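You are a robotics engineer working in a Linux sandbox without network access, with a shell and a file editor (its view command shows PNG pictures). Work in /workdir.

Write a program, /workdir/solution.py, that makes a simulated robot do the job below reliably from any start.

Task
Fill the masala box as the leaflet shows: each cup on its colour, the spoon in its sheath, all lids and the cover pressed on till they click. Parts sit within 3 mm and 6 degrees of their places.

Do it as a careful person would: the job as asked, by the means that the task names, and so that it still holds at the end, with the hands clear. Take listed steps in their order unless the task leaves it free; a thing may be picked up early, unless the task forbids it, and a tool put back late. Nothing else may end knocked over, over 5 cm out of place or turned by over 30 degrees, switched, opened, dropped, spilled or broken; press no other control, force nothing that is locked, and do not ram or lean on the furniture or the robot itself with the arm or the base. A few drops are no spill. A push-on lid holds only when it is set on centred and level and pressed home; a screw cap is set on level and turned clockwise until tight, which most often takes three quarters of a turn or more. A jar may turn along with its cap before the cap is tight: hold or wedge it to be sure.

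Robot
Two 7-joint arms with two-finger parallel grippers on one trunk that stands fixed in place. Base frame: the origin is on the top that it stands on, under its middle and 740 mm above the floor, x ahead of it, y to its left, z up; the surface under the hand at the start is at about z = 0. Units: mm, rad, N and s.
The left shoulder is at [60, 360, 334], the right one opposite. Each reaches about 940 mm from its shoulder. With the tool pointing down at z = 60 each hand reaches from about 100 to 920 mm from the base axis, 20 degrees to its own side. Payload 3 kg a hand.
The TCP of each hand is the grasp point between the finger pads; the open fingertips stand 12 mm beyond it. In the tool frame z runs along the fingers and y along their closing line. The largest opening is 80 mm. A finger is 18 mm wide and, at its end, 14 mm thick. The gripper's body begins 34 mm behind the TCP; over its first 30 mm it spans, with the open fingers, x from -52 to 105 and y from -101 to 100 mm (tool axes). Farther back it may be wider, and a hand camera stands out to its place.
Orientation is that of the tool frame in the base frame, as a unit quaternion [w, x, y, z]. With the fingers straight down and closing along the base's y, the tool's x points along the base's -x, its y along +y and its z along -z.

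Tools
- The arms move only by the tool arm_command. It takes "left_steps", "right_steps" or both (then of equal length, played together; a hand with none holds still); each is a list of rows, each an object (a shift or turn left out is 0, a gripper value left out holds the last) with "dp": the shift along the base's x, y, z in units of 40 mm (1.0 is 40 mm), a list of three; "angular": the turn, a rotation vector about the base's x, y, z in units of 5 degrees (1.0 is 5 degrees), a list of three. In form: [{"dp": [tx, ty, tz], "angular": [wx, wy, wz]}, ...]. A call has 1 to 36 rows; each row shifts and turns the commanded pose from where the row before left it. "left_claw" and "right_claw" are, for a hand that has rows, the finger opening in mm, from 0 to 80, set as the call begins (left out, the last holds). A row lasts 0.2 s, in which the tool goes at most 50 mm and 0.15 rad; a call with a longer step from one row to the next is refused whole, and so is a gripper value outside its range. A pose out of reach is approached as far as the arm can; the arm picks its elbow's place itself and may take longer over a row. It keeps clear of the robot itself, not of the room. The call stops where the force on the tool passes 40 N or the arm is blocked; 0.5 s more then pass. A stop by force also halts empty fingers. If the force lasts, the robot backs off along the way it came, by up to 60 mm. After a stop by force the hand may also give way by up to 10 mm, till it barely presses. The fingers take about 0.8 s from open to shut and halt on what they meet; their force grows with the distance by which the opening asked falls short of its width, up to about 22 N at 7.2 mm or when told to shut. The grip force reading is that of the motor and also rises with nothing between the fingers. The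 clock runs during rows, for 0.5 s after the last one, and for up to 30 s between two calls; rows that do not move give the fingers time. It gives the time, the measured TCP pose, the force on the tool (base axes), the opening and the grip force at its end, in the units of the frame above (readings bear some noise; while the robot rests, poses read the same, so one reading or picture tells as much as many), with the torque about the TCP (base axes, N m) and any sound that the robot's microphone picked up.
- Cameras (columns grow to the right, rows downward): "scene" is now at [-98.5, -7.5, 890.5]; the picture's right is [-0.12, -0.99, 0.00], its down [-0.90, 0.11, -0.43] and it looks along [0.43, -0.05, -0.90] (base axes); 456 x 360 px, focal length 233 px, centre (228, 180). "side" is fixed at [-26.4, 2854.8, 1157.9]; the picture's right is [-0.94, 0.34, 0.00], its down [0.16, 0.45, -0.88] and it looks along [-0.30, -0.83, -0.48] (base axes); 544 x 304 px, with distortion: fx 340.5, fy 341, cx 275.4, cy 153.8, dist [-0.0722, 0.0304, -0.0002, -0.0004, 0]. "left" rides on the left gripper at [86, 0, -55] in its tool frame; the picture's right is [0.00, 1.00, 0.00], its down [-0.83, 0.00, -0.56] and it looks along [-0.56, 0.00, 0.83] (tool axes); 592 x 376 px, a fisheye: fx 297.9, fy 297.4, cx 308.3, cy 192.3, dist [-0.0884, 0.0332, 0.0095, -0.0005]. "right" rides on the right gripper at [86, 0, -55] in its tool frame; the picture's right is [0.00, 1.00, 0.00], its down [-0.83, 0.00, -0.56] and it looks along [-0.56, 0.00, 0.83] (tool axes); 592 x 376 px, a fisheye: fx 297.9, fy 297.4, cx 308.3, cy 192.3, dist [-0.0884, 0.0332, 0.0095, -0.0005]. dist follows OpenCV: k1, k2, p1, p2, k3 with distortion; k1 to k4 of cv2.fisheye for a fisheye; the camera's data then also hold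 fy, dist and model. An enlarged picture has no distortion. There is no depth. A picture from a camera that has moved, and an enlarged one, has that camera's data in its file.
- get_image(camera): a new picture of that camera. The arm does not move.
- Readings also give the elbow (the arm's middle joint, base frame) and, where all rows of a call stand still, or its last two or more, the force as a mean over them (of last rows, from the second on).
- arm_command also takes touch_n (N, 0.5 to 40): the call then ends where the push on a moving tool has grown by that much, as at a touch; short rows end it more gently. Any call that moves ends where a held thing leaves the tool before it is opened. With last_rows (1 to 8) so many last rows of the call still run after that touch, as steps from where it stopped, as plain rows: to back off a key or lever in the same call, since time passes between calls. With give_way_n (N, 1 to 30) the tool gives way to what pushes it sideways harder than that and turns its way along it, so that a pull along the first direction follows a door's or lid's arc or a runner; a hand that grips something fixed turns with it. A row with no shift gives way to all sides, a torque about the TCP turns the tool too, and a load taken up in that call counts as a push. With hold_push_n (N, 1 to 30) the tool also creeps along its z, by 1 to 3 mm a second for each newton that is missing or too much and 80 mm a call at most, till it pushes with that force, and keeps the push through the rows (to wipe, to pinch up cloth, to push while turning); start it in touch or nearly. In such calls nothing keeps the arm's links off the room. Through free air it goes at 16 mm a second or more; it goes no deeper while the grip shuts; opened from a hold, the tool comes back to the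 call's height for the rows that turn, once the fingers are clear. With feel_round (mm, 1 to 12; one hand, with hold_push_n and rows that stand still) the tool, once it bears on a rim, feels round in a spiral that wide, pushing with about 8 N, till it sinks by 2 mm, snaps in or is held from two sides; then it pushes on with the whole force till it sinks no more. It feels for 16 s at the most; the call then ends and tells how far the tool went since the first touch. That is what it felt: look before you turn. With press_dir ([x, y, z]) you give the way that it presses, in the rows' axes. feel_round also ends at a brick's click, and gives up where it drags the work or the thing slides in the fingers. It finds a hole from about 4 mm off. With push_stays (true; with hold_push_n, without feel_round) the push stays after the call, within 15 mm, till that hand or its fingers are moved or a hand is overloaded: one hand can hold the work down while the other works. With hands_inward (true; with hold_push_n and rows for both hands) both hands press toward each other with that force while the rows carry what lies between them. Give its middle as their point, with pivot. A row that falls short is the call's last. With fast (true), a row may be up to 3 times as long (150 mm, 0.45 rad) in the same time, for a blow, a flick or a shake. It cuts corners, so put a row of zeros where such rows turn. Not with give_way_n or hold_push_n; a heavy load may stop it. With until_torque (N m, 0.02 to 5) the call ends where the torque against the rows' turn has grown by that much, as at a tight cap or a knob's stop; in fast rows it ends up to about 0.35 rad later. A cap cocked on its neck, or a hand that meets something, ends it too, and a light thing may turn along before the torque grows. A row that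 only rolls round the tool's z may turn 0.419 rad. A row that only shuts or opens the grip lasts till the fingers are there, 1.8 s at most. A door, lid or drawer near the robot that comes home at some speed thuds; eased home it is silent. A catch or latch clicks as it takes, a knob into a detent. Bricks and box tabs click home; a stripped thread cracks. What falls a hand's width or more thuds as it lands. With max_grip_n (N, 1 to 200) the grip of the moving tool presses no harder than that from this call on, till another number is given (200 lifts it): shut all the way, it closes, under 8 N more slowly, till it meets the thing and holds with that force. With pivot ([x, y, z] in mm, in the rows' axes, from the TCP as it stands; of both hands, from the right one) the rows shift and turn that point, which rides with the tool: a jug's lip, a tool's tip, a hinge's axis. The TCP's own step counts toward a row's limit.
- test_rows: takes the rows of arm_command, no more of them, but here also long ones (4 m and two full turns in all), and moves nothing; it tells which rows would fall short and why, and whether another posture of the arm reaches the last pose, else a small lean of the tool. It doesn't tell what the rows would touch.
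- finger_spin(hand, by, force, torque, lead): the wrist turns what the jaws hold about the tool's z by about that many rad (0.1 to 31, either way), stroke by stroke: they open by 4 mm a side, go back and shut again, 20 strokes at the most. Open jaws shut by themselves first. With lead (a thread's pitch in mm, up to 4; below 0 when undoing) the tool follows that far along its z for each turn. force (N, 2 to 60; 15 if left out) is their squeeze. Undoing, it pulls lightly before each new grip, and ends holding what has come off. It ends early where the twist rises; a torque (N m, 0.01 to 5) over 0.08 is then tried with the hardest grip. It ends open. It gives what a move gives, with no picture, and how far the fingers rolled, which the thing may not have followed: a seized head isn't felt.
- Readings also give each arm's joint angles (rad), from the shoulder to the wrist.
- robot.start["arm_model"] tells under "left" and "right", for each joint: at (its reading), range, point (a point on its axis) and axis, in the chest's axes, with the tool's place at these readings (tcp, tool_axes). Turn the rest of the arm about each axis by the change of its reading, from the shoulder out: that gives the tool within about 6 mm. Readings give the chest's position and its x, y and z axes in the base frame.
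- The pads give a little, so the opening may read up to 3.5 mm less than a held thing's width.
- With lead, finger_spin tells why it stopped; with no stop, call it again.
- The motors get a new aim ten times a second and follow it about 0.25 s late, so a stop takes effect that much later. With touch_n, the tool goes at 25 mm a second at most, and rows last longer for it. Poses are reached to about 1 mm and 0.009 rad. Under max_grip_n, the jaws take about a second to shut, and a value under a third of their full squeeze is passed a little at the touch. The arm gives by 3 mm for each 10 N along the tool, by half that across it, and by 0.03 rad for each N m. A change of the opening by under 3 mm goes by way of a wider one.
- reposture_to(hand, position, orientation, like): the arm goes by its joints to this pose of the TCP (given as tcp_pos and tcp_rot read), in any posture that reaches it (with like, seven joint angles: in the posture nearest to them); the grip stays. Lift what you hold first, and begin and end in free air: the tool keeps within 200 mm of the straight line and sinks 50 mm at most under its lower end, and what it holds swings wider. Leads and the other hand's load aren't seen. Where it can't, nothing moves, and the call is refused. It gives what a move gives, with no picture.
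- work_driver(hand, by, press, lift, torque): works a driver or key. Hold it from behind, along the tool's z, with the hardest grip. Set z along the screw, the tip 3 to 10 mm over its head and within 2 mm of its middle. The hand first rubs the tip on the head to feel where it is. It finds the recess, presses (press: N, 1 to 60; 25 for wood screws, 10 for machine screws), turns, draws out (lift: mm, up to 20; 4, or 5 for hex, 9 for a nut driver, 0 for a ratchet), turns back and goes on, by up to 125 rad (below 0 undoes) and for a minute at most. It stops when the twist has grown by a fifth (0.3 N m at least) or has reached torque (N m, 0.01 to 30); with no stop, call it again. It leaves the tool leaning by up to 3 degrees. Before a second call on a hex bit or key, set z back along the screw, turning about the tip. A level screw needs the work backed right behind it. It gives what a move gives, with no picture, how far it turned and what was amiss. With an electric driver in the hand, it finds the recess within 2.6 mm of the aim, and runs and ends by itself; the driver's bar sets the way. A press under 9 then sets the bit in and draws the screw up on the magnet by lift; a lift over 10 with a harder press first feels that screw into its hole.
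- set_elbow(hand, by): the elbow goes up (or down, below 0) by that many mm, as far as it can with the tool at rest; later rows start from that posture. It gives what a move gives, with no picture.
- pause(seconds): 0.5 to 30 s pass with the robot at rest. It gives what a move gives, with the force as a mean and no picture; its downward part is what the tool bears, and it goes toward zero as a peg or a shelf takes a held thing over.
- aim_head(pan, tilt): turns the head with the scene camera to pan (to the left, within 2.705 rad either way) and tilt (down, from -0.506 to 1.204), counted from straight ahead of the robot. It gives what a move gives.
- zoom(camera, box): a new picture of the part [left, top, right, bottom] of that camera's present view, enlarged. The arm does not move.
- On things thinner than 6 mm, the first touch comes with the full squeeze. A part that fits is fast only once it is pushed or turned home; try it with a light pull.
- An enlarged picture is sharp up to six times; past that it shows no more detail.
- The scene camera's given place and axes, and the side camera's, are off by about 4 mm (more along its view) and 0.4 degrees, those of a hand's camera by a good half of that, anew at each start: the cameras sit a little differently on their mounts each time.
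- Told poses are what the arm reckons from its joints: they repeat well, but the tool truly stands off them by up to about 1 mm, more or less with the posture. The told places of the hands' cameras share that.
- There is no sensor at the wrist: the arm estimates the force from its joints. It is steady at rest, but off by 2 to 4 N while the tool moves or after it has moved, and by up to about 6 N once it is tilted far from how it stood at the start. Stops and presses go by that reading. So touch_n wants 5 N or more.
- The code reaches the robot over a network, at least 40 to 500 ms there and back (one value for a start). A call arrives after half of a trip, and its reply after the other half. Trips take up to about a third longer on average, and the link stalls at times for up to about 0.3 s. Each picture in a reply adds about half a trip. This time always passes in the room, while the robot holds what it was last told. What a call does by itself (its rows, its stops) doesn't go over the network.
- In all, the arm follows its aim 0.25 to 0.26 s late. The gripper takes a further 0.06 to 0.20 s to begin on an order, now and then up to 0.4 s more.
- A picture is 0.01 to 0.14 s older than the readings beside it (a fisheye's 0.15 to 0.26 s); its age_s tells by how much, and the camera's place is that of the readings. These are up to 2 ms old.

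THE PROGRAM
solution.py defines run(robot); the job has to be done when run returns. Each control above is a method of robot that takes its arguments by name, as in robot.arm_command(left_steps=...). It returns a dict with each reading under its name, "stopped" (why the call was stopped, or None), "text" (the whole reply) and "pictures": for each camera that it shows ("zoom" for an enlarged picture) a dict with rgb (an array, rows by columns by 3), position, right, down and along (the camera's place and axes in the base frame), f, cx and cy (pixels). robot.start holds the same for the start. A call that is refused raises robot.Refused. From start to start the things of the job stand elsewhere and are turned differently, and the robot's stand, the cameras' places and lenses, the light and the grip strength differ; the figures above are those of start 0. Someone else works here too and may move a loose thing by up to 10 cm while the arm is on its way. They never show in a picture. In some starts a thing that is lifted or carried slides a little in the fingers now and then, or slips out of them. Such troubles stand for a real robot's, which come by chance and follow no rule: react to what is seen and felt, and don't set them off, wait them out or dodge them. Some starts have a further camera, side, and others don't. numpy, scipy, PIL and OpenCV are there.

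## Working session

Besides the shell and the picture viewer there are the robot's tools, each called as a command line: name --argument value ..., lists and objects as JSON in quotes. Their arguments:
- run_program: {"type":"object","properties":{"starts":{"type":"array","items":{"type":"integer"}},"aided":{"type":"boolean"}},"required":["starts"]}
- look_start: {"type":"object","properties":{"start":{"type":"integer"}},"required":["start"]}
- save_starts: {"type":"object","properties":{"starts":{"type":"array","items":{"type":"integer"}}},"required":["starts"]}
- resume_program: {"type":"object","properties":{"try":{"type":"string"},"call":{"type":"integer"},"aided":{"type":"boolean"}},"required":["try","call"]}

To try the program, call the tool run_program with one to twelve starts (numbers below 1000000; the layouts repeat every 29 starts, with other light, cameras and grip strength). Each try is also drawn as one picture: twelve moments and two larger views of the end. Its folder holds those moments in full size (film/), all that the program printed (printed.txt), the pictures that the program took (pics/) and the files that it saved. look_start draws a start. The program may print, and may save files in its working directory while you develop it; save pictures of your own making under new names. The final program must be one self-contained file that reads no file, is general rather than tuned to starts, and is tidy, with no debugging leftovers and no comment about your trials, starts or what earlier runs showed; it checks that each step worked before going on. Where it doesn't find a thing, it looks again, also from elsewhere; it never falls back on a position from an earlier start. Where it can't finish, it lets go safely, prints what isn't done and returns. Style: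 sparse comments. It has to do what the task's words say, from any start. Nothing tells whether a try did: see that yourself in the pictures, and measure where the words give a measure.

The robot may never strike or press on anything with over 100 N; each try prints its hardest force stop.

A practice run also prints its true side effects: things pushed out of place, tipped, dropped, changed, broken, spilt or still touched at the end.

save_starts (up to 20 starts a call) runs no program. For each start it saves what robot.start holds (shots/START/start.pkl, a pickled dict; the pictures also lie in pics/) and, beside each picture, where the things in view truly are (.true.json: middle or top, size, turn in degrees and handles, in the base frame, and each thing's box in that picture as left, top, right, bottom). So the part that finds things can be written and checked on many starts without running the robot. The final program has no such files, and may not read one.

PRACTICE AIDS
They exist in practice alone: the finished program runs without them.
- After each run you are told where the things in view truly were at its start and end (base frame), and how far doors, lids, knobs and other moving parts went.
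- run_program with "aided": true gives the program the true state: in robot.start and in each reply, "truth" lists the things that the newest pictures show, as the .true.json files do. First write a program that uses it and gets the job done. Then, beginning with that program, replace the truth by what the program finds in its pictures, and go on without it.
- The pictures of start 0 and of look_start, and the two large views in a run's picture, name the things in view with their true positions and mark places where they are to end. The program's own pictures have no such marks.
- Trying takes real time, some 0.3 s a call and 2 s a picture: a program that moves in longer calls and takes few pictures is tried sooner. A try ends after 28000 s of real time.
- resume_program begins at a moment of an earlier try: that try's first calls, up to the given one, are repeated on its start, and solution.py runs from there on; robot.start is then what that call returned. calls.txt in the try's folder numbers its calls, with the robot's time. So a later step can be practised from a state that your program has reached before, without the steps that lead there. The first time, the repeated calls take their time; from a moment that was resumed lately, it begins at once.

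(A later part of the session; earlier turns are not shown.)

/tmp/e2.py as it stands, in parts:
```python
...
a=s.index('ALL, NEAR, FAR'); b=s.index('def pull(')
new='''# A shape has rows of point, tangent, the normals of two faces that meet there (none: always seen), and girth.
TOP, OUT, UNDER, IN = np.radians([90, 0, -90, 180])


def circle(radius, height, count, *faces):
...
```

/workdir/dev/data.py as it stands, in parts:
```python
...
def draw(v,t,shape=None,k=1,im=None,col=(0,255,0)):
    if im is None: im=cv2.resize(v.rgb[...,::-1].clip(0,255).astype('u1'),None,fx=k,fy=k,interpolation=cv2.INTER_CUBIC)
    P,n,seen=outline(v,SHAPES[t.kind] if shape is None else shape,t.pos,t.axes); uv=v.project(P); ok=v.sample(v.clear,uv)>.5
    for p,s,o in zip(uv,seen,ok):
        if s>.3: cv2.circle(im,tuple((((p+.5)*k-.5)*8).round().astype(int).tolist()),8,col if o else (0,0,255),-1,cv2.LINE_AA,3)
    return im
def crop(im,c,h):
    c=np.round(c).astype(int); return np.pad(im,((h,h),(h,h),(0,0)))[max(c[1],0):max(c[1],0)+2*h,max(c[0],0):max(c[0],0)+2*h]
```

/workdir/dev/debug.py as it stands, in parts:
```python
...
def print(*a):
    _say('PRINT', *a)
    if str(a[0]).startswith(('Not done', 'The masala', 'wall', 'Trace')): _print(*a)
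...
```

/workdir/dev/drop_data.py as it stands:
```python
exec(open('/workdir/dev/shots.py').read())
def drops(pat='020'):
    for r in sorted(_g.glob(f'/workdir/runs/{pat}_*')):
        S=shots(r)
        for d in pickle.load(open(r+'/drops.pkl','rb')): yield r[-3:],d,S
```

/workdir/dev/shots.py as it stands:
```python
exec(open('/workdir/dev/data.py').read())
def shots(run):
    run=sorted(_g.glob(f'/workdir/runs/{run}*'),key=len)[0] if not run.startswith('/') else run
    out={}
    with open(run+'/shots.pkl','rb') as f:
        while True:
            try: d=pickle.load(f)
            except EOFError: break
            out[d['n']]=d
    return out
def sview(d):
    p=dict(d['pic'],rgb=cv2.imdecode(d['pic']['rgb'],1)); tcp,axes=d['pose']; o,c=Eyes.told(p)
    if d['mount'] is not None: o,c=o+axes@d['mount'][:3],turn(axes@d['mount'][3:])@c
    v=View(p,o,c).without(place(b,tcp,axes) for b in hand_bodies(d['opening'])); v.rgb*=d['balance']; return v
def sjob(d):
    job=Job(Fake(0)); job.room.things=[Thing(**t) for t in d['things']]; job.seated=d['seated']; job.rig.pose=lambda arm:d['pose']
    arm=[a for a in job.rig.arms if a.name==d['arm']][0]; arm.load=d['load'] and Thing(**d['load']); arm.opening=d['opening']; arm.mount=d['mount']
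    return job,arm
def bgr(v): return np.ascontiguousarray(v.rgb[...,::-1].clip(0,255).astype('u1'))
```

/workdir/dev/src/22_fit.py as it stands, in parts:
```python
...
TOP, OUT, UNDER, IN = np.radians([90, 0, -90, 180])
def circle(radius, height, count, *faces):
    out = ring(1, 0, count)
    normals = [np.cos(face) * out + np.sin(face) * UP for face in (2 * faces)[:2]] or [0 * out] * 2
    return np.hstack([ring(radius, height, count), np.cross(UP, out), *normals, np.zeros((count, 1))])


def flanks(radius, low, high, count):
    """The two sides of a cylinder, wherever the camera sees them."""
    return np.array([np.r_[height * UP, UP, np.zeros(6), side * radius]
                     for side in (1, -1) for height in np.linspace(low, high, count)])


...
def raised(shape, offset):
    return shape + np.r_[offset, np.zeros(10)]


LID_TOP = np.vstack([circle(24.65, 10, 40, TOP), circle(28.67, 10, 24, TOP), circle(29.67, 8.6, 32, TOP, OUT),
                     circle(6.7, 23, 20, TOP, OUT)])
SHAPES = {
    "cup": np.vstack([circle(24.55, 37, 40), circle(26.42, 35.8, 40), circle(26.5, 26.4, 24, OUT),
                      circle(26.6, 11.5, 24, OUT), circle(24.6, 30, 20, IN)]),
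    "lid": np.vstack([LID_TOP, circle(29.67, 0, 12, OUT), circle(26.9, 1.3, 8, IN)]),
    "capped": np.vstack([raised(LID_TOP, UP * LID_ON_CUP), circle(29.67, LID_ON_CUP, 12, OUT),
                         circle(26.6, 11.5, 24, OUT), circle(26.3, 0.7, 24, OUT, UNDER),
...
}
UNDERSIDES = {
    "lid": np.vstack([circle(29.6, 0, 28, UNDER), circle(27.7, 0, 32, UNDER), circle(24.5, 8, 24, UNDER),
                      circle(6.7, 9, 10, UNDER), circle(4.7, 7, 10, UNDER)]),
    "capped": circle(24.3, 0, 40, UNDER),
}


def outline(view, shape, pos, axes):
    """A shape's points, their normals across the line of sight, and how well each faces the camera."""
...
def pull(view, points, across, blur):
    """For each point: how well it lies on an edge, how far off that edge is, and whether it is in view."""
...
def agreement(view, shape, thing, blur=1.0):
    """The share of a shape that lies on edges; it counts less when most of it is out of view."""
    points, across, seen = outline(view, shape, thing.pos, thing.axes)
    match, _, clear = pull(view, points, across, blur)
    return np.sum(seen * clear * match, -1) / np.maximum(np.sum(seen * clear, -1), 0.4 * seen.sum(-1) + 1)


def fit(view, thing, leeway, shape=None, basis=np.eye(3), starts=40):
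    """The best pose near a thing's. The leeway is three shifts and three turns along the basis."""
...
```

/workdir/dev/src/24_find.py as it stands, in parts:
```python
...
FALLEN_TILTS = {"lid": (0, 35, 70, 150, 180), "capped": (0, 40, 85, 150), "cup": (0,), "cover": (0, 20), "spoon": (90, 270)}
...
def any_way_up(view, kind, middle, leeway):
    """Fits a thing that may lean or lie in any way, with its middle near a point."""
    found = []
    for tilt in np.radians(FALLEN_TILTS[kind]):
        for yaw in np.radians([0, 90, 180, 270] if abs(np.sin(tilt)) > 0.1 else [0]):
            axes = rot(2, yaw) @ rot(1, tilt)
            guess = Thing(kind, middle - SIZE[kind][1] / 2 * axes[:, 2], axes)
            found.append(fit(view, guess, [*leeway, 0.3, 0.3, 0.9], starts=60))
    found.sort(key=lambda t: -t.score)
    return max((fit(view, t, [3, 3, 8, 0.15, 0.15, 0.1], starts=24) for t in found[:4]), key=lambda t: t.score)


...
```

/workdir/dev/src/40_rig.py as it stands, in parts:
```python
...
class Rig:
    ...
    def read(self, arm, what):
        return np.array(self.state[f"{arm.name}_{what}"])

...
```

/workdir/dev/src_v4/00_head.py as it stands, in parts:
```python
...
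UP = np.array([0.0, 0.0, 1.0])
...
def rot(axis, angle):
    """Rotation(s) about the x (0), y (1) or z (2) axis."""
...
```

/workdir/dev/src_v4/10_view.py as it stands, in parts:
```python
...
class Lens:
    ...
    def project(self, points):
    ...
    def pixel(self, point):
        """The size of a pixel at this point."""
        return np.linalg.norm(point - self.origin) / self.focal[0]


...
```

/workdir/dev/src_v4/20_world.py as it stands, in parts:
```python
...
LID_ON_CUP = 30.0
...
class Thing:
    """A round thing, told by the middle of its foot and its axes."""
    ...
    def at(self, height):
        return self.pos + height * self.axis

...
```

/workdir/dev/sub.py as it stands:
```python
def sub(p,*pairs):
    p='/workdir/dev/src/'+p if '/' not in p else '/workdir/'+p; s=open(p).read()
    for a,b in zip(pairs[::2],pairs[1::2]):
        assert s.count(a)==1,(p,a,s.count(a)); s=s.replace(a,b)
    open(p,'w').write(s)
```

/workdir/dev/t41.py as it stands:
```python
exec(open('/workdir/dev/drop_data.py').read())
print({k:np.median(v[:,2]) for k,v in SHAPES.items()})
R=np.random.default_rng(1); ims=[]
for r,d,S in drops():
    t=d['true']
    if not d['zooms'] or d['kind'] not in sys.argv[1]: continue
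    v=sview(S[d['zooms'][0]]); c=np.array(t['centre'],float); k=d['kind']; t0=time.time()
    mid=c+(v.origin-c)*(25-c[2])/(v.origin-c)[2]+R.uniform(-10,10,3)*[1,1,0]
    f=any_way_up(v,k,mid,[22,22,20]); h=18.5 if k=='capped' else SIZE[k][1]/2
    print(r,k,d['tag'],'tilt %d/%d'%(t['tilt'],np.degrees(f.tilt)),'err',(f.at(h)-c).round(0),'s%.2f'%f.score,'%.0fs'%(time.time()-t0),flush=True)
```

```bash
cd /workdir; grep -n -B6 -A12 "slipped" runs/014_start4/log.txt | cut -c1-200; for r in 014_start22 016_start5 019_start294 020_start410; do grep -B5 "slipped" runs/$r/log.txt | cut -c1-170; done; cat runs/014_start4/calls.txt | sed -n 400,410p
```

```text
233-[398 683]     grip -> 29.6 
234-[402 686]     measure -> <capped coriander [369.6  60.   12. ] t0.0 s0.80>  err [ 0.6 -1.  -0.5] tilt 0
235-[404 691]     lower -> 0.2 way [369.6  60.   68.4] lean 15 yaw -40 off [0.3 0.1 0.2] F [-1.9 -0.1  0. ]
236-[405 692]     grip -> 12.5 
237-[406 694]   set_in (left, B<box [ 397.3 -189.9    0.2] t0.0 y-0.9 s0.74>)
238-[407 697]     ! reposture_to stopped (left hand): the held thing left the tool; the commanded pose is now the measured one []
239:[407 697] PRINT coriander cup capped and seated: the capped slipped out of the left hand
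240-[407 697] clear_hands ()
241-[408 698]   grip -> 26.0 
242-[408 698] survey ()
243-[504 873] survey -> None 
244-        <box [ 397.2 -188.5   -0. ] t0.0 y-0.6 s0.75>
245-        <cover [ 388.6 -547.2   13.2] t0.3 s0.84>
246-        <holder [251.5  42.9  12. ] t0.0 s0.67> -795.0 745.0 [ 550. -325.  110.]
247-[504 873] fill (coriander)
248-[504 873] PRINT coriander cup capped and seated: the coriander cup is not to be seen
249-[504 873] clear_hands ()
250-[504 873] survey ()
251-[601 1051] survey -> None 
[382 645]     grip -> 30.4 
[386 648]     measure -> <capped fenugreek [339.4  15.8  12.2] t0.0 s0.76>  err [-1.6 -1.2 -0.3] tilt 0
[388 653]     lower -> 0.3 way [339.4  15.8  68.7] lean 15 yaw -60 off [ 0.2 -0.1  0.3] F [-2.8 -1.4  2.8]
[389 654]     grip -> 12.2 
[390 656]     ! arm_command stopped in row 7 (left hand): the held thing left the tool; the commanded pose is now the measured one []
[390 656] PRINT fenugreek cup capped and seated: the capped slipped out of the left hand
--
[539 929]   grip -> 45.5 
[544 936]   measure -> <cover [ 417.3 -544.4   14.6] t0.4 s0.71> 
[546 942]   lower -> -0.6 way [ 417.5 -544.5   44.5] lean 15 yaw -20 off [ 0.4 -0.5 -0.6] F [-0.2  0.  -0.2]
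[547 944]   grip -> 26.9 
[548 946]   ! arm_command stopped in row 9 (right hand): the held thing left the tool; the commanded pose is now the measured one []
[548 946] PRINT cover pressed on: the cover slipped out of the right hand
[173 257]     grip -> 12.5 
[174 259]     ! arm_command  ['heard: thud']
[174 259]   press_on (right, B<cup chilli [253.2 214.7  12.5] t0.0 s0.77>, 12)
[175 260]     ! reposture_to stopped (right hand): the held thing left the tool; the commanded pose is now the measured one []
[175 260]     SLIP right reposture_to [390.9 243.9 131.9]
[175 260] PRINT chilli cup capped and seated: the lid slipped out of the right hand
[190 277]     grip -> 29.5 
[197 287]     measure -> <lid [202.7 -71.7  -0.5] t0.0 s0.71>  err [-0.3  0.3 -0.5] tilt 0
[200 292]     lower -> -0.8 way [202.7 -71.7  25.9] lean 15 yaw -50 off [ 0.5 -0.7 -0.8] F [1.1 0.8 1.2]
[201 293]     grip -> 12.5 
[202 295]     SLIP left arm_command [213.9 -85.4 119. ]
[202 295] PRINT pepper cup capped and seated: the lid slipped out of the left hand
--
[498 742]   lower -> 0.2 way [ 389.9 -545.6   44.6] lean 16 yaw -30 off [-0.2 -0.5  0.2] F [-2.   1.4  1.7]
[499 743]   grip -> 26.9 
[500 746] press_on (right, B<box [ 399.  -188.3    0. ] t0.0 y-4.5 s0.74>, 18)
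[501 748]   ! reposture_to stopped (right hand): the held thing left the tool; the commanded pose is now the measured one ['heard: thud']
[501 748]   SLIP right reposture_to [ 414.6 -184.7  175.1]
[501 748] PRINT cover pressed on: the cover slipped out of the right hand
[248 406]   lower -> 0.1 way [202.7 -72.7  25.9] lean 15 yaw -50 off [-0.2 -0.8  0.1] F [ 2.4  0.9 -0.1]
[249 408]   grip -> 12.2 
[250 410] press_on (left, B<cup pepper [407.5 282.7  12.5] t0.0 s0.71>, 12)
[251 413]   ! reposture_to stopped (left hand): the held thing left the tool; the commanded pose is now the measured one []
[251 413]   SLIP left reposture_to [305.3 -23.8 121.7]
[251 413] PRINT the lid slipped out of the left hand
400 684.5 s test_rows
401 685.7 s pause
402 685.9 s zoom
403 688.2 s arm_command
404 690.7 s arm_command
405 692.0 s arm_command
406 694.1 s arm_command
407 696.7 s reposture_to
408 697.8 s arm_command
409 701.1 s reposture_to
410 702.3 s pause
```

```bash
cd /workdir; python - <<'P'
exec(open('/workdir/dev/drop_data.py').read())
for r,d,S in drops():
    t=d['true']; print(r,d['kind'],d['tag'],d['at'].round(0),t and (t['centre'],t['tilt']),len(d['zooms']),'box' in d)
P
```

```text
401 lid box [ 435. -248.  130.] ([498.0, -201.0, 33.0], 90) 2 True
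401 capped table [420.  50. 152.] ([390.0, 43.0, 40.0], 85) 2 False
401 cover box [ 406. -246.  151.] None 0 False
402 lid box [ 339. -155.  130.] ([338.0, -156.0, 78.0], 0) 2 True
402 capped table [425. 100. 152.] ([459.0, 87.0, 40.0], 85) 2 False
402 lid cup [352. -24. 153.] ([357.0, -20.0, 42.0], 48) 2 False
402 cover box [ 518. -213.  150.] None 0 False
403 spoon table [361.  70. 152.] ([377.0, 97.0, 16.0], 90) 2 False
403 lid box [ 397. -181.  130.] ([392.0, -233.0, 17.0], 150) 2 True
403 capped table [ 185. -175.  140.] ([159.0, -159.0, 28.0], 85) 1 False
403 lid cup [466. 312. 132.] ([468.0, 314.0, 20.0], 17) 2 False
403 lid table [265. 370. 130.] ([314.0, 326.0, 12.0], 180) 1 False
403 capped table [280. 141. 152.] ([253.0, 187.0, 31.0], 0) 1 False
403 lid table [445. 190. 142.] ([428.0, 219.0, 24.0], 0) 2 False
403 cover box [ 412. -164.  150.] None 0 False
404 capped box [ 298. -191.  150.] ([276.0, -161.0, 32.0], 84) 2 True
404 lid cup [148. 167. 126.] ([136.0, 186.0, 30.0], 50) 1 False
405 capped box [ 376. -193.  150.] ([376.0, -193.0, 30.0], 0) 2 True
405 capped table [370. 200. 152.] ([388.0, 217.0, 45.0], 149) 2 False
405 lid cup [439. 310. 125.] ([440.0, 313.0, 37.0], 31) 2 False
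405 capped table [340. 100. 152.] ([303.0, 125.0, 40.0], 85) 2 False
405 lid table [150. 126. 130.] ([173.0, 139.0, 12.0], 180) 2 False
405 lid cup [358. 314. 119.] ([358.0, 315.0, 20.0], 17) 2 False
405 cover box [ 377. -151.  150.] None 0 False
406 lid box [394.  43. 131.] ([387.0, 8.0, 17.0], 150) 2 True
406 capped table [ 160. -155.  140.] ([132.0, -178.0, 19.0], 0) 2 False
406 lid cup [589. 410. 114.] ([542.0, 405.0, 32.0], 62) 2 False
406 cover box [368. -13. 150.] None 0 False
407 lid box [ 302. -160.  130.] ([214.0, -169.0, 12.0], 180) 2 False
407 lid cup [371. 162. 130.] ([374.0, 170.0, 42.0], 46) 2 False
407 lid table [305. 410. 129.] ([293.0, 335.0, 13.0], 150) 2 False
407 capped table [415. 410. 139.] ([397.0, 444.0, 19.0], 0) 1 False
407 capped table [240. -70. 140.] ([237.0, -84.0, 33.0], 149) 2 False
408 lid box [ 350. -262.  130.] ([305.0, -230.0, 17.0], 150) 2 True
408 capped table [ 175. -150.  140.] ([249.0, -213.0, 28.0], 85) 2 False
408 cover box [ 380. -288.  150.] None 0 False
409 spoon table [ 295. -366.  152.] ([315.0, -342.0, 16.0], 90) 2 False
409 lid box [ 275. -138.  130.] ([294.0, -161.0, 17.0], 149) 2 True
409 lid cup [514. 217. 136.] ([517.0, 216.0, 24.0], 0) 2 False
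409 cover box [ 392. -257.  150.] None 0 False
410 capped box [ 352. -165.  150.] ([346.0, -161.0, 32.0], 84) 2 True
410 lid cup [456. 175. 150.] ([495.0, 228.0, 24.0], 180) 2 False
410 capped table [215. -75. 141.] ([116.0, -130.0, 28.0], 84) 1 False
410 cover box [ 428. -192.  150.] None 0 False
411 capped box [ 499. -163.  150.] ([455.0, -208.0, 34.0], 74) 2 True
411 lid cup [414. 340. 130.] ([352.0, 342.0, 12.0], 180) 2 False
411 lid table [150. 220. 130.] ([201.0, 220.0, 13.0], 150) 2 False
411 capped table [374.  79. 159.] ([318.0, 80.0, 31.0], 0) 2 False
411 capped table [460. 200. 152.] ([441.0, 195.0, 40.0], 85) 2 False
411 cover box [ 331. -243.  150.] None 0 False
412 lid box [ 378. -228.  130.] ([378.0, -231.0, 61.0], 11) 2 True
412 lid cup [ 261. -225.  115.] ([266.0, -180.0, 31.0], 65) 1 False
412 capped table [340.  30. 152.] ([323.0, 40.0, 40.0], 85) 2 False
412 cover box [ 466. -188.  150.] None 0 False
```

```bash
cd /workdir; python - <<'P'
import sys; sys.path.insert(0,'dev')
from sub import sub
sub('24_find.py','''    found = []
    for tilt in np.radians(FALLEN_TILTS[kind]):''','''    found, shape = [], np.vstack([SHAPES[kind], UNDERSIDES.get(kind, SHAPES[kind][:0])])
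    for tilt in np.radians(FALLEN_TILTS[kind]):''','0.3, 0.3, 0.9], starts=60','0.3, 0.3, 0.9], shape, starts=60','0.15, 0.15, 0.1], starts=24','0.15, 0.15, 0.1], shape, starts=24')
P
cat > dev/t47.py <<'P'
exec(open('/workdir/dev/drop_data.py').read())
ims=[]
for r,d,S in drops():
    t=d['true']
    if not d['zooms'] or d['kind']!='capped' or not 70<t['tilt']<100: continue
    v=sview(S[d['zooms'][0]]); c=np.array(t['centre'],float); K=v.pixel(c)*3.2
    im=cv2.resize(bgr(v),None,fx=K,fy=K,interpolation=cv2.INTER_CUBIC); ims.append(crop(im,v.project(c)*K,160)); print(r,t,v.pixel(c),v.rgb.shape)
while len(ims)%4: ims.append(0*ims[0])
cv2.imwrite('/workdir/dev/a.png',np.vstack([np.hstack(ims[i:i+4]) for i in range(0,len(ims),4)]))
P
python dev/t47.py | cut -c1-250
```

```text
401 {'name': 'fenugreek cup', 'centre': [390.0, 43.0, 40.0], 'size': [53.0, 53.0, 37.0], 'yaw': -122.0, 'tilt': 85, 'foot_top_z': [9.0, 71.0]} 0.2973921387246233 (592, 592, 3)
402 {'name': 'turmeric cup', 'centre': [459.0, 87.0, 40.0], 'size': [53.0, 53.0, 37.0], 'yaw': -125.0, 'tilt': 85, 'foot_top_z': [5.0, 75.0]} 0.289491739909587 (592, 592, 3)
403 {'name': 'pepper cup', 'centre': [159.0, -159.0, 28.0], 'size': [53.0, 53.0, 37.0], 'yaw': 76.0, 'tilt': 85, 'foot_top_z': [-11.0, 67.0]} 0.29205872253171283 (592, 592, 3)
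404 {'name': 'turmeric cup', 'centre': [276.0, -161.0, 32.0], 'size': [53.0, 53.0, 37.0], 'yaw': 81.0, 'tilt': 84, 'foot_top_z': [-1.0, 65.0]} 0.30335950304500214 (592, 592, 3)
405 {'name': 'turmeric cup', 'centre': [303.0, 125.0, 40.0], 'size': [53.0, 53.0, 37.0], 'yaw': 115.0, 'tilt': 85, 'foot_top_z': [4.0, 76.0]} 0.2808273359185436 (592, 592, 3)
408 {'name': 'coriander cup', 'centre': [249.0, -213.0, 28.0], 'size': [53.0, 53.0, 37.0], 'yaw': -142.0, 'tilt': 85, 'foot_top_z': [-9.0, 65.0]} 0.29251341042608525 (592, 592, 3)
410 {'name': 'chilli cup', 'centre': [346.0, -161.0, 32.0], 'size': [53.0, 53.0, 37.0], 'yaw': 49.0, 'tilt': 84, 'foot_top_z': [-6.0, 70.0]} 0.2770516126670587 (592, 592, 3)
410 {'name': 'fenugreek cup', 'centre': [116.0, -130.0, 28.0], 'size': [53.0, 53.0, 37.0], 'yaw': -172.0, 'tilt': 84, 'foot_top_z': [-9.0, 65.0]} 0.3727326984332805 (592, 592, 3)
411 {'name': 'pepper cup', 'centre': [455.0, -208.0, 34.0], 'size': [53.0, 53.0, 37.0], 'yaw': 124.0, 'tilt': 74, 'foot_top_z': [-5.0, 73.0]} 0.2691503001039583 (592, 592, 3)
411 {'name': 'coriander cup', 'centre': [441.0, 195.0, 40.0], 'size': [53.0, 53.0, 37.0], 'yaw': -85.0, 'tilt': 85, 'foot_top_z': [1.0, 79.0]} 0.27455081974106754 (592, 592, 3)
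412 {'name': 'coriander cup', 'centre': [323.0, 40.0, 40.0], 'size': [53.0, 53.0, 37.0], 'yaw': 49.0, 'tilt': 85, 'foot_top_z': [5.0, 75.0]} 0.2716024486842272 (592, 592, 3)
```

View /workdir/dev/a.png

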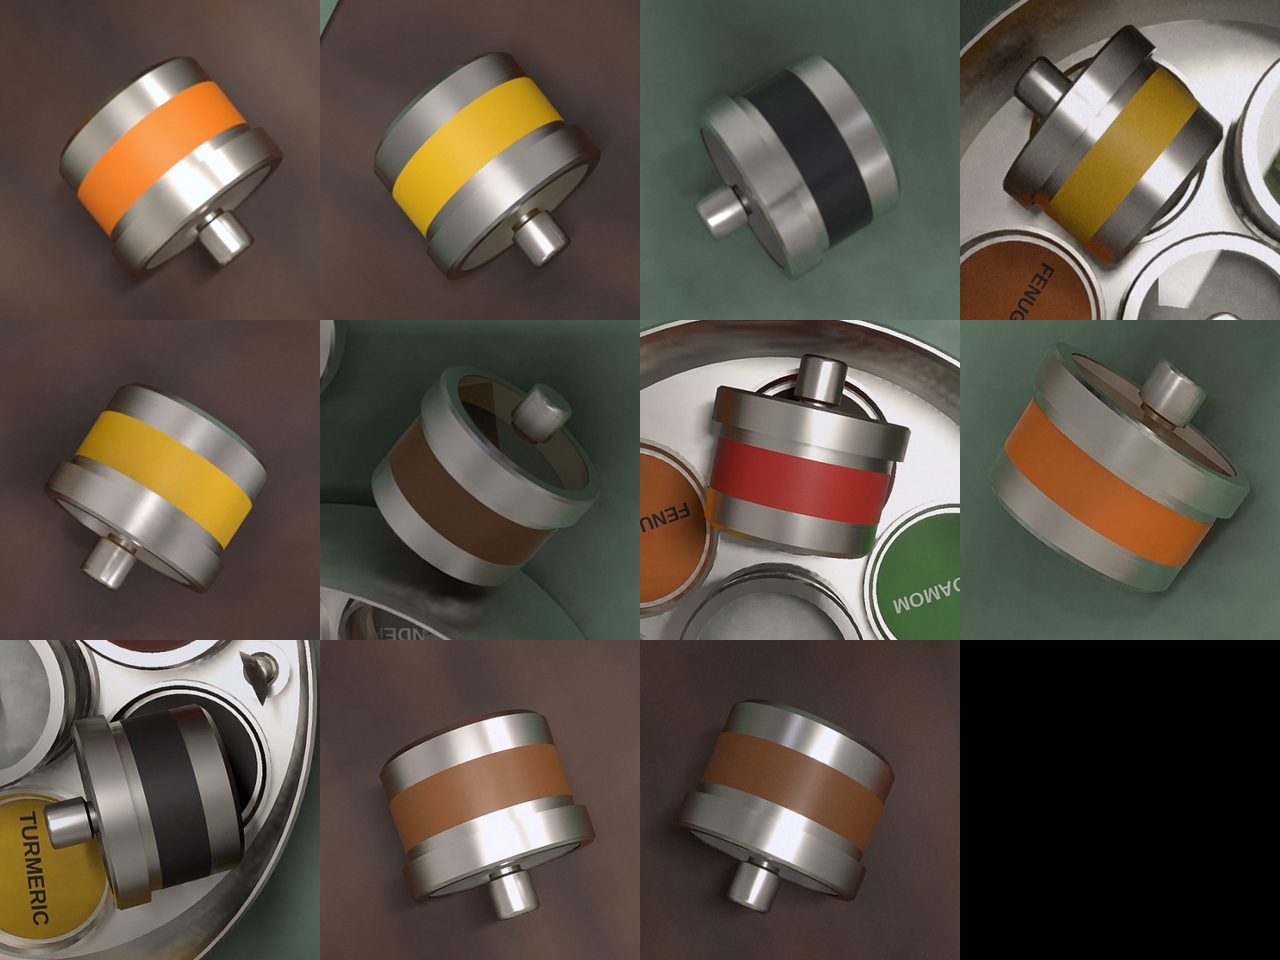

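```bash
cd /workdir; cat > dev/t47.py <<'P'
exec(open('/workdir/dev/drop_data.py').read())
ims=[]
if len(sys.argv)>1: exec(open(sys.argv[1]).read())
shape=np.vstack([SHAPES['capped'],UNDERSIDES['capped']])
for r,d,S in drops():
    t=d['true']
    if not d['zooms'] or d['kind']!='capped' or not 70<t['tilt']<100: continue
    v=sview(S[d['zooms'][0]]); c=np.array(t['centre'],float); K=v.pixel(c)*4.4
    F=[]
    for yaw in np.radians(np.arange(0,360,20)):
        ax=rot(2,yaw)@rot(1,np.radians(t['tilt'])); F.append(fit(v,Thing('capped',c-18.5*ax[:,2],ax),[4,4,2,0.03,0.03,0.25],shape,starts=16))
    f=max(F,key=lambda t:t.score); print(r,'%.2f'%f.score,f.at(18.5)-c,np.degrees(f.tilt),t['tilt'], 'score2 %.2f'%agreement(v,shape,f,2.0))
    ims.append(crop(draw(v,f,shape,K),v.project(c)*K,210))
while len(ims)%4: ims.append(0*ims[0])
cv2.imwrite('/workdir/dev/a.png',np.vstack([np.hstack(ims[i:i+4]) for i in range(0,len(ims),4)]))
P
python dev/t47.py | cut -c1-250
```

```text
401 0.45 [1.25 0.43 0.26] 84.12669615314724 85 score2 0.60
402 0.47 [-0.58  0.64  2.1 ] 85.14224380333441 85 score2 0.67
403 0.41 [-0.08  0.94  0.5 ] 84.39820051715513 85 score2 0.54
404 0.50 [0.26 0.26 1.96] 83.97244504788137 84 score2 0.64
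405 0.47 [0.88 0.85 1.84] 83.26961740355183 85 score2 0.64
408 0.51 [ 0.51 -0.01 -1.4 ] 85.42728600175097 85 score2 0.70
410 0.49 [-0.52 -0.09  2.  ] 83.11689460800496 84 score2 0.63
410 0.47 [ 0.18 -0.79  2.48] 84.38109197083763 84 score2 0.67
411 0.44 [0.35 0.74 2.  ] 71.93734198287306 74 score2 0.65
411 0.41 [1.88 0.06 2.03] 83.16941986026185 85 score2 0.61
412 0.46 [-0.82 -2.64  2.05] 83.25885673425732 85 score2 0.61
```

View /workdir/dev/a.png

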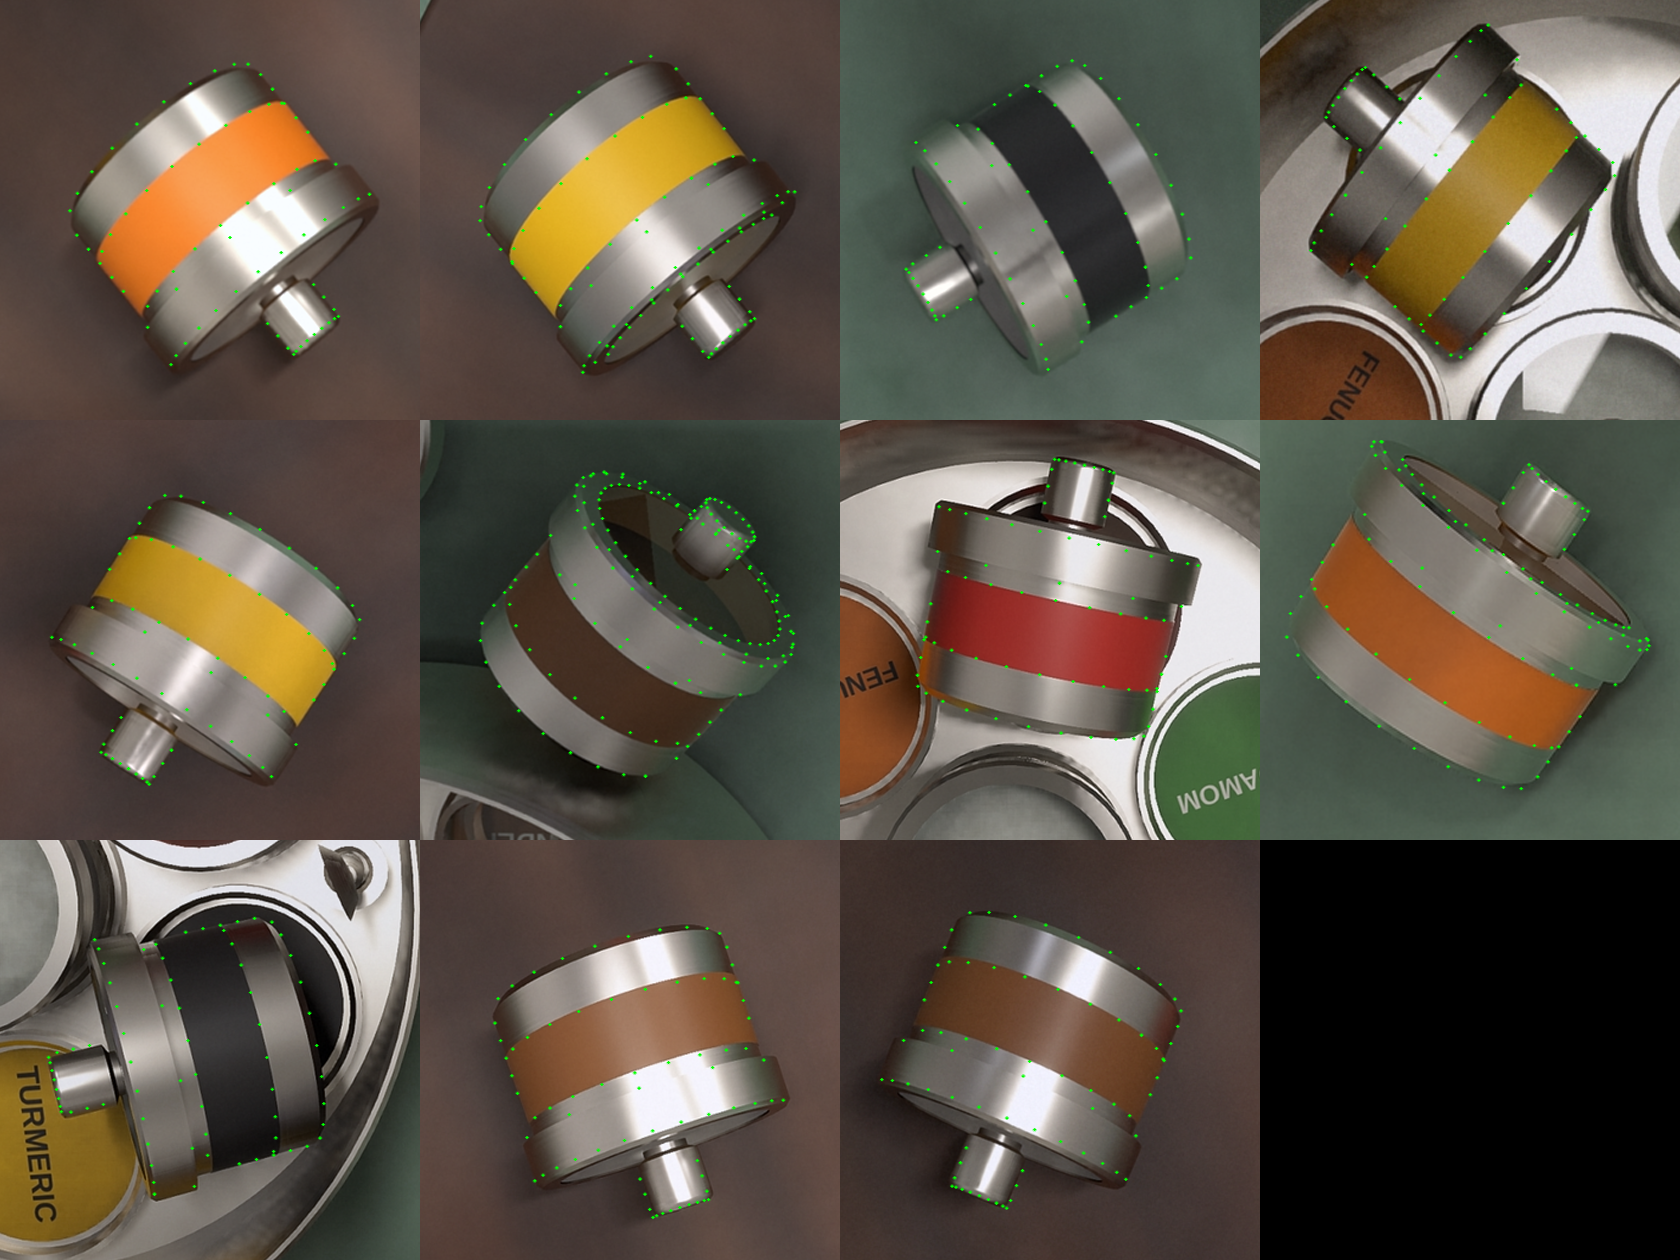

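```bash
cd /workdir; cat > dev/t48.py <<'P'
exec(open('/workdir/dev/drop_data.py').read())
P=dict(band0=('c',26.6,11.3,40,OUT),band1=('c',26.6,26.0,40,OUT),bot=('c',24.6,0,32,OUT,UNDER),bot2=('c',26.4,2,24,OUT),skirt=('c',29.67,30,16,OUT),sh=('c',29.67,38.6,16,TOP,OUT),
   top=('c',28.67,40,24,TOP,OUT),win=('c',24.65,40,24,TOP),knob=('c',6.2,54,12,TOP,OUT),f0=('f',26.6,3,25,8),f1=('f',29.67,31,38,3),f2=('f',6.6,44,52,5))
P={k:list(v) for k,v in P.items()}
mk=lambda p:(circle if p[0]=='c' else flanks)(*p[1:])
D=[]
for r,d,S in drops():
    t=d['true']
    if not d['zooms'] or d['kind']!='capped' or not 70<t['tilt']<100: continue
    for z in d['zooms']:
        v=sview(S[z]); c=np.array(t['centre'],float); shape=np.vstack([mk(p) for p in P.values()]); F=[]
        for yaw in np.radians(np.arange(0,360,20)):
            ax=rot(2,yaw)@rot(1,np.radians(t['tilt'])); F.append(fit(v,Thing('capped',c-18.5*ax[:,2],ax),[4,4,1,0.02,0.02,0.25],shape,starts=16))
        D.append([v,max(F,key=lambda t:t.score),c,t['tilt']])
print([round(float(d[1].score),2) for d in D])
for it in range(3):
    for k,p in P.items():
        best=[]
        ds=np.arange(-2,2.01,0.2); i=2 if p[0]=='c' else 1
        for dz in ds:
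            q=list(p); q[i]+=dz; s=mk(q); num=den=0
            for v,f,c,_ in D:
                pts,ac,seen=outline(v,s,f.pos,f.axes); m,_,cl=pull(v,pts,ac,1.0); num+=(m*seen*cl).sum(); den+=(seen*cl).sum()
            best.append(num/den)
        j=int(np.argmax(best)); p[i]+=ds[j]*0.8
        if it==2: print(k,p[1:3],np.array(best).round(2))
    shape=np.vstack([mk(p) for p in P.values()])
    for d in D: d[1]=fit(d[0],d[1],[2,2,1,0.03,0.03,0.05],shape,starts=24)
    print([round(float(d[1].score),2) for d in D])
print(np.array([[*(d[1].at(18.5)-d[2]),np.degrees(d[1].tilt)-d[3]] for d in D]).round(1))
P
python dev/t48.py
```

```text
[0.62, 0.54, 0.64, 0.56, 0.56, 0.63, 0.51, 0.65, 0.54, 0.61, 0.55, 0.63, 0.47, 0.64, 0.66, 0.52, 0.61, 0.54, 0.65, 0.51]
[0.67, 0.65, 0.69, 0.66, 0.59, 0.7, 0.57, 0.72, 0.65, 0.65, 0.59, 0.7, 0.53, 0.69, 0.74, 0.57, 0.68, 0.61, 0.72, 0.61]
[0.69, 0.68, 0.72, 0.67, 0.58, 0.72, 0.6, 0.73, 0.66, 0.66, 0.61, 0.73, 0.57, 0.7, 0.77, 0.6, 0.72, 0.64, 0.75, 0.63]
band0 [26.6, np.float64(10.98)] [0.02 0.02 0.02 0.02 0.02 0.03 0.05 0.13 0.37 0.73 0.87 0.63 0.28 0.1  0.03 0.02 0.02 0.02 0.02 0.02 0.02]
band1 [26.6, np.float64(26.0)] [0.02 0.02 0.02 0.02 0.02 0.02 0.04 0.1  0.31 0.65 0.84 0.67 0.32 0.12 0.07 0.05 0.05 0.06 0.08 0.09 0.1 ]
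bot [24.6, np.float64(-1.0658141036401504e-15)] [0.07 0.07 0.08 0.09 0.09 0.08 0.09 0.12 0.25 0.51 0.69 0.56 0.34 0.22 0.2  0.22 0.27 0.29 0.27 0.2  0.1 ]
bot2 [26.4, np.float64(1.9999999999999987)] [0.12 0.19 0.25 0.26 0.23 0.2  0.18 0.23 0.38 0.63 0.74 0.53 0.23 0.08 0.04 0.03 0.02 0.02 0.02 0.02 0.02]
skirt [29.67, np.float64(30.0)] [0.13 0.13 0.13 0.11 0.1  0.1  0.09 0.1  0.18 0.39 0.56 0.48 0.26 0.11 0.05 0.03 0.02 0.01 0.01 0.01 0.01]
sh [29.67, np.float64(39.08)] [0.07 0.07 0.09 0.09 0.11 0.12 0.13 0.16 0.27 0.46 0.54 0.43 0.3  0.26 0.28 0.29 0.3  0.31 0.28 0.24 0.19]
top [28.67, np.float64(40.0)] [0.12 0.16 0.21 0.27 0.31 0.32 0.27 0.23 0.28 0.47 0.64 0.58 0.38 0.25 0.19 0.15 0.13 0.14 0.14 0.14 0.13]
win [24.65, np.float64(40.0)] [0.22 0.22 0.19 0.17 0.15 0.17 0.25 0.35 0.41 0.5  0.62 0.59 0.38 0.21 0.14 0.13 0.15 0.17 0.18 0.17 0.15]
knob [6.2, np.float64(54.0)] [0.07 0.08 0.12 0.15 0.19 0.22 0.24 0.28 0.38 0.49 0.5  0.37 0.23 0.15 0.12 0.1  0.08 0.07 0.06 0.06 0.07]
f0 [np.float64(26.76), 3] [0.14 0.14 0.14 0.14 0.15 0.16 0.18 0.23 0.34 0.5  0.61 0.57 0.38 0.17 0.08 0.07 0.08 0.09 0.1  0.1  0.1 ]
f1 [np.float64(29.67), 31] [0.18 0.2  0.21 0.18 0.17 0.17 0.19 0.25 0.37 0.53 0.65 0.57 0.33 0.13 0.06 0.05 0.06 0.06 0.06 0.06 0.06]
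f2 [np.float64(6.919999999999998), 44] [0.23 0.22 0.23 0.27 0.32 0.34 0.34 0.33 0.31 0.35 0.4  0.34 0.19 0.08 0.04 0.04 0.04 0.04 0.05 0.06 0.07]
[0.7, 0.67, 0.72, 0.67, 0.59, 0.72, 0.6, 0.73, 0.67, 0.66, 0.61, 0.73, 0.57, 0.7, 0.77, 0.6, 0.72, 0.64, 0.75, 0.63]
[[ 1.4  0.3  1.5 -0. ]
 [ 1.1  0.8  0.7  0.3]
 [-0.5  0.7  1.4  0.2]
 [-0.5  0.5  0.3  0.2]
 [ 0.4  0.5  1.9 -0.4]
 [-0.1  0.4  0.6  0.5]
 [-1.   1.1  0.7  0.7]
 [ 0.2  0.8  0.7  0.3]
 [-0.   0.7 -0.1  0.2]
 [ 0.2  0.3  1.1  0.8]
 [-0.3  0.4  0.8  0.7]
 [-0.4 -0.1  0.9  0.4]
 [-0.5 -0.3  0.6  0.8]
 [-0.5 -1.2  0.5  0.4]
 [ 0.7  0.4  0.9 -0.3]
 [ 0.7 -0.3  0.6  0. ]
 [ 1.   0.2  0.8  0. ]
 [ 1.1 -0.2  0.2 -0. ]
 [-1.5 -2.2  0.9  0.4]
 [-1.  -1.3  0.2  0.4]]
```

```bash
cd /workdir; python - <<'P'
import sys; sys.path.insert(0,'dev')
from sub import sub
sub('22_fit.py','''UNDERSIDES = {
    "lid": np.vstack([circle(29.6, 0, 28, UNDER), circle(27.7, 0, 32, UNDER), circle(24.5, 8, 24, UNDER),
                      circle(6.7, 9, 10, UNDER), circle(4.7, 7, 10, UNDER)]),
    "capped": circle(24.3, 0, 40, UNDER),
}
''','''ALL_ROUND = SHAPES | {
    "lid": np.vstack([SHAPES["lid"], circle(29.6, 0, 28, UNDER), circle(27.7, 0, 32, UNDER), circle(24.5, 8, 24, UNDER),
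                      circle(6.7, 9, 10, UNDER), circle(4.7, 7, 10, UNDER)]),
    "capped": np.vstack([raised(LID_TOP, UP * LID_ON_CUP), circle(29.67, LID_ON_CUP, 16, OUT), circle(26.6, 26, 40, -0.3),
                         circle(26.6, 11, 40, OUT), circle(26.4, 2, 24, OUT, UNDER), circle(24.6, 0, 32, OUT, UNDER),
                         flanks(26.7, 3, 25, 8), flanks(29.67, 31, 38, 3), flanks(6.9, 44, 52, 4)]),
}
''')
sub('24_find.py','found, shape = [], np.vstack([SHAPES[kind], UNDERSIDES.get(kind, SHAPES[kind][:0])])','found, shape = [], ALL_ROUND[kind]')
P
time python dev/t41.py capped
```

```text
{'cup': np.float64(35.8), 'lid': np.float64(10.0), 'capped': np.float64(38.6), 'cover': np.float64(12.0), 'rim': np.float64(66.0), 'disc': np.float64(0.0), 'sheath': np.float64(23.0), 'holder': np.float64(20.0), 'bowl': np.float64(47.0), 'spoon': np.float64(5.0)}
401 capped table tilt 85/85 err [  8.  -1. -24.] s0.29 2s
402 capped table tilt 85/85 err [-1.  1.  2.] s0.64 2s
403 capped table tilt 85/84 err [0. 0. 3.] s0.53 2s
403 capped table tilt 0/2 err [ 0.  1. -2.] s0.65 2s
404 capped box tilt 84/157 err [ -6.   5. -11.] s0.32 2s
405 capped box tilt 0/0 err [-1. -1. -2.] s0.66 2s
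405 capped table tilt 149/149 err [0. 0. 1.] s0.71 2s
405 capped table tilt 85/84 err [1. 1. 3.] s0.64 3s
406 capped table tilt 0/0 err [ 0.  0. -2.] s0.78 2s
407 capped table tilt 0/1 err [-3.  1. -6.] s0.54 3s
407 capped table tilt 149/148 err [-0.  0.  1.] s0.73 3s
408 capped table tilt 85/86 err [0. 0. 2.] s0.63 3s
410 capped box tilt 84/153 err [-10.   1.  25.] s0.28 3s
410 capped table tilt 84/98 err [ 3.  3. 14.] s0.30 2s
411 capped box tilt 74/173 err [10.  8.  6.] s0.47 2s
411 capped table tilt 0/0 err [-0. -0. -2.] s0.80 3s
411 capped table tilt 85/84 err [2. 0. 4.] s0.60 3s
412 capped table tilt 85/84 err [-1. -3.  3.] s0.61 3s
real	0m47.467s
user	0m47.400s
sys	0m0.248s
```

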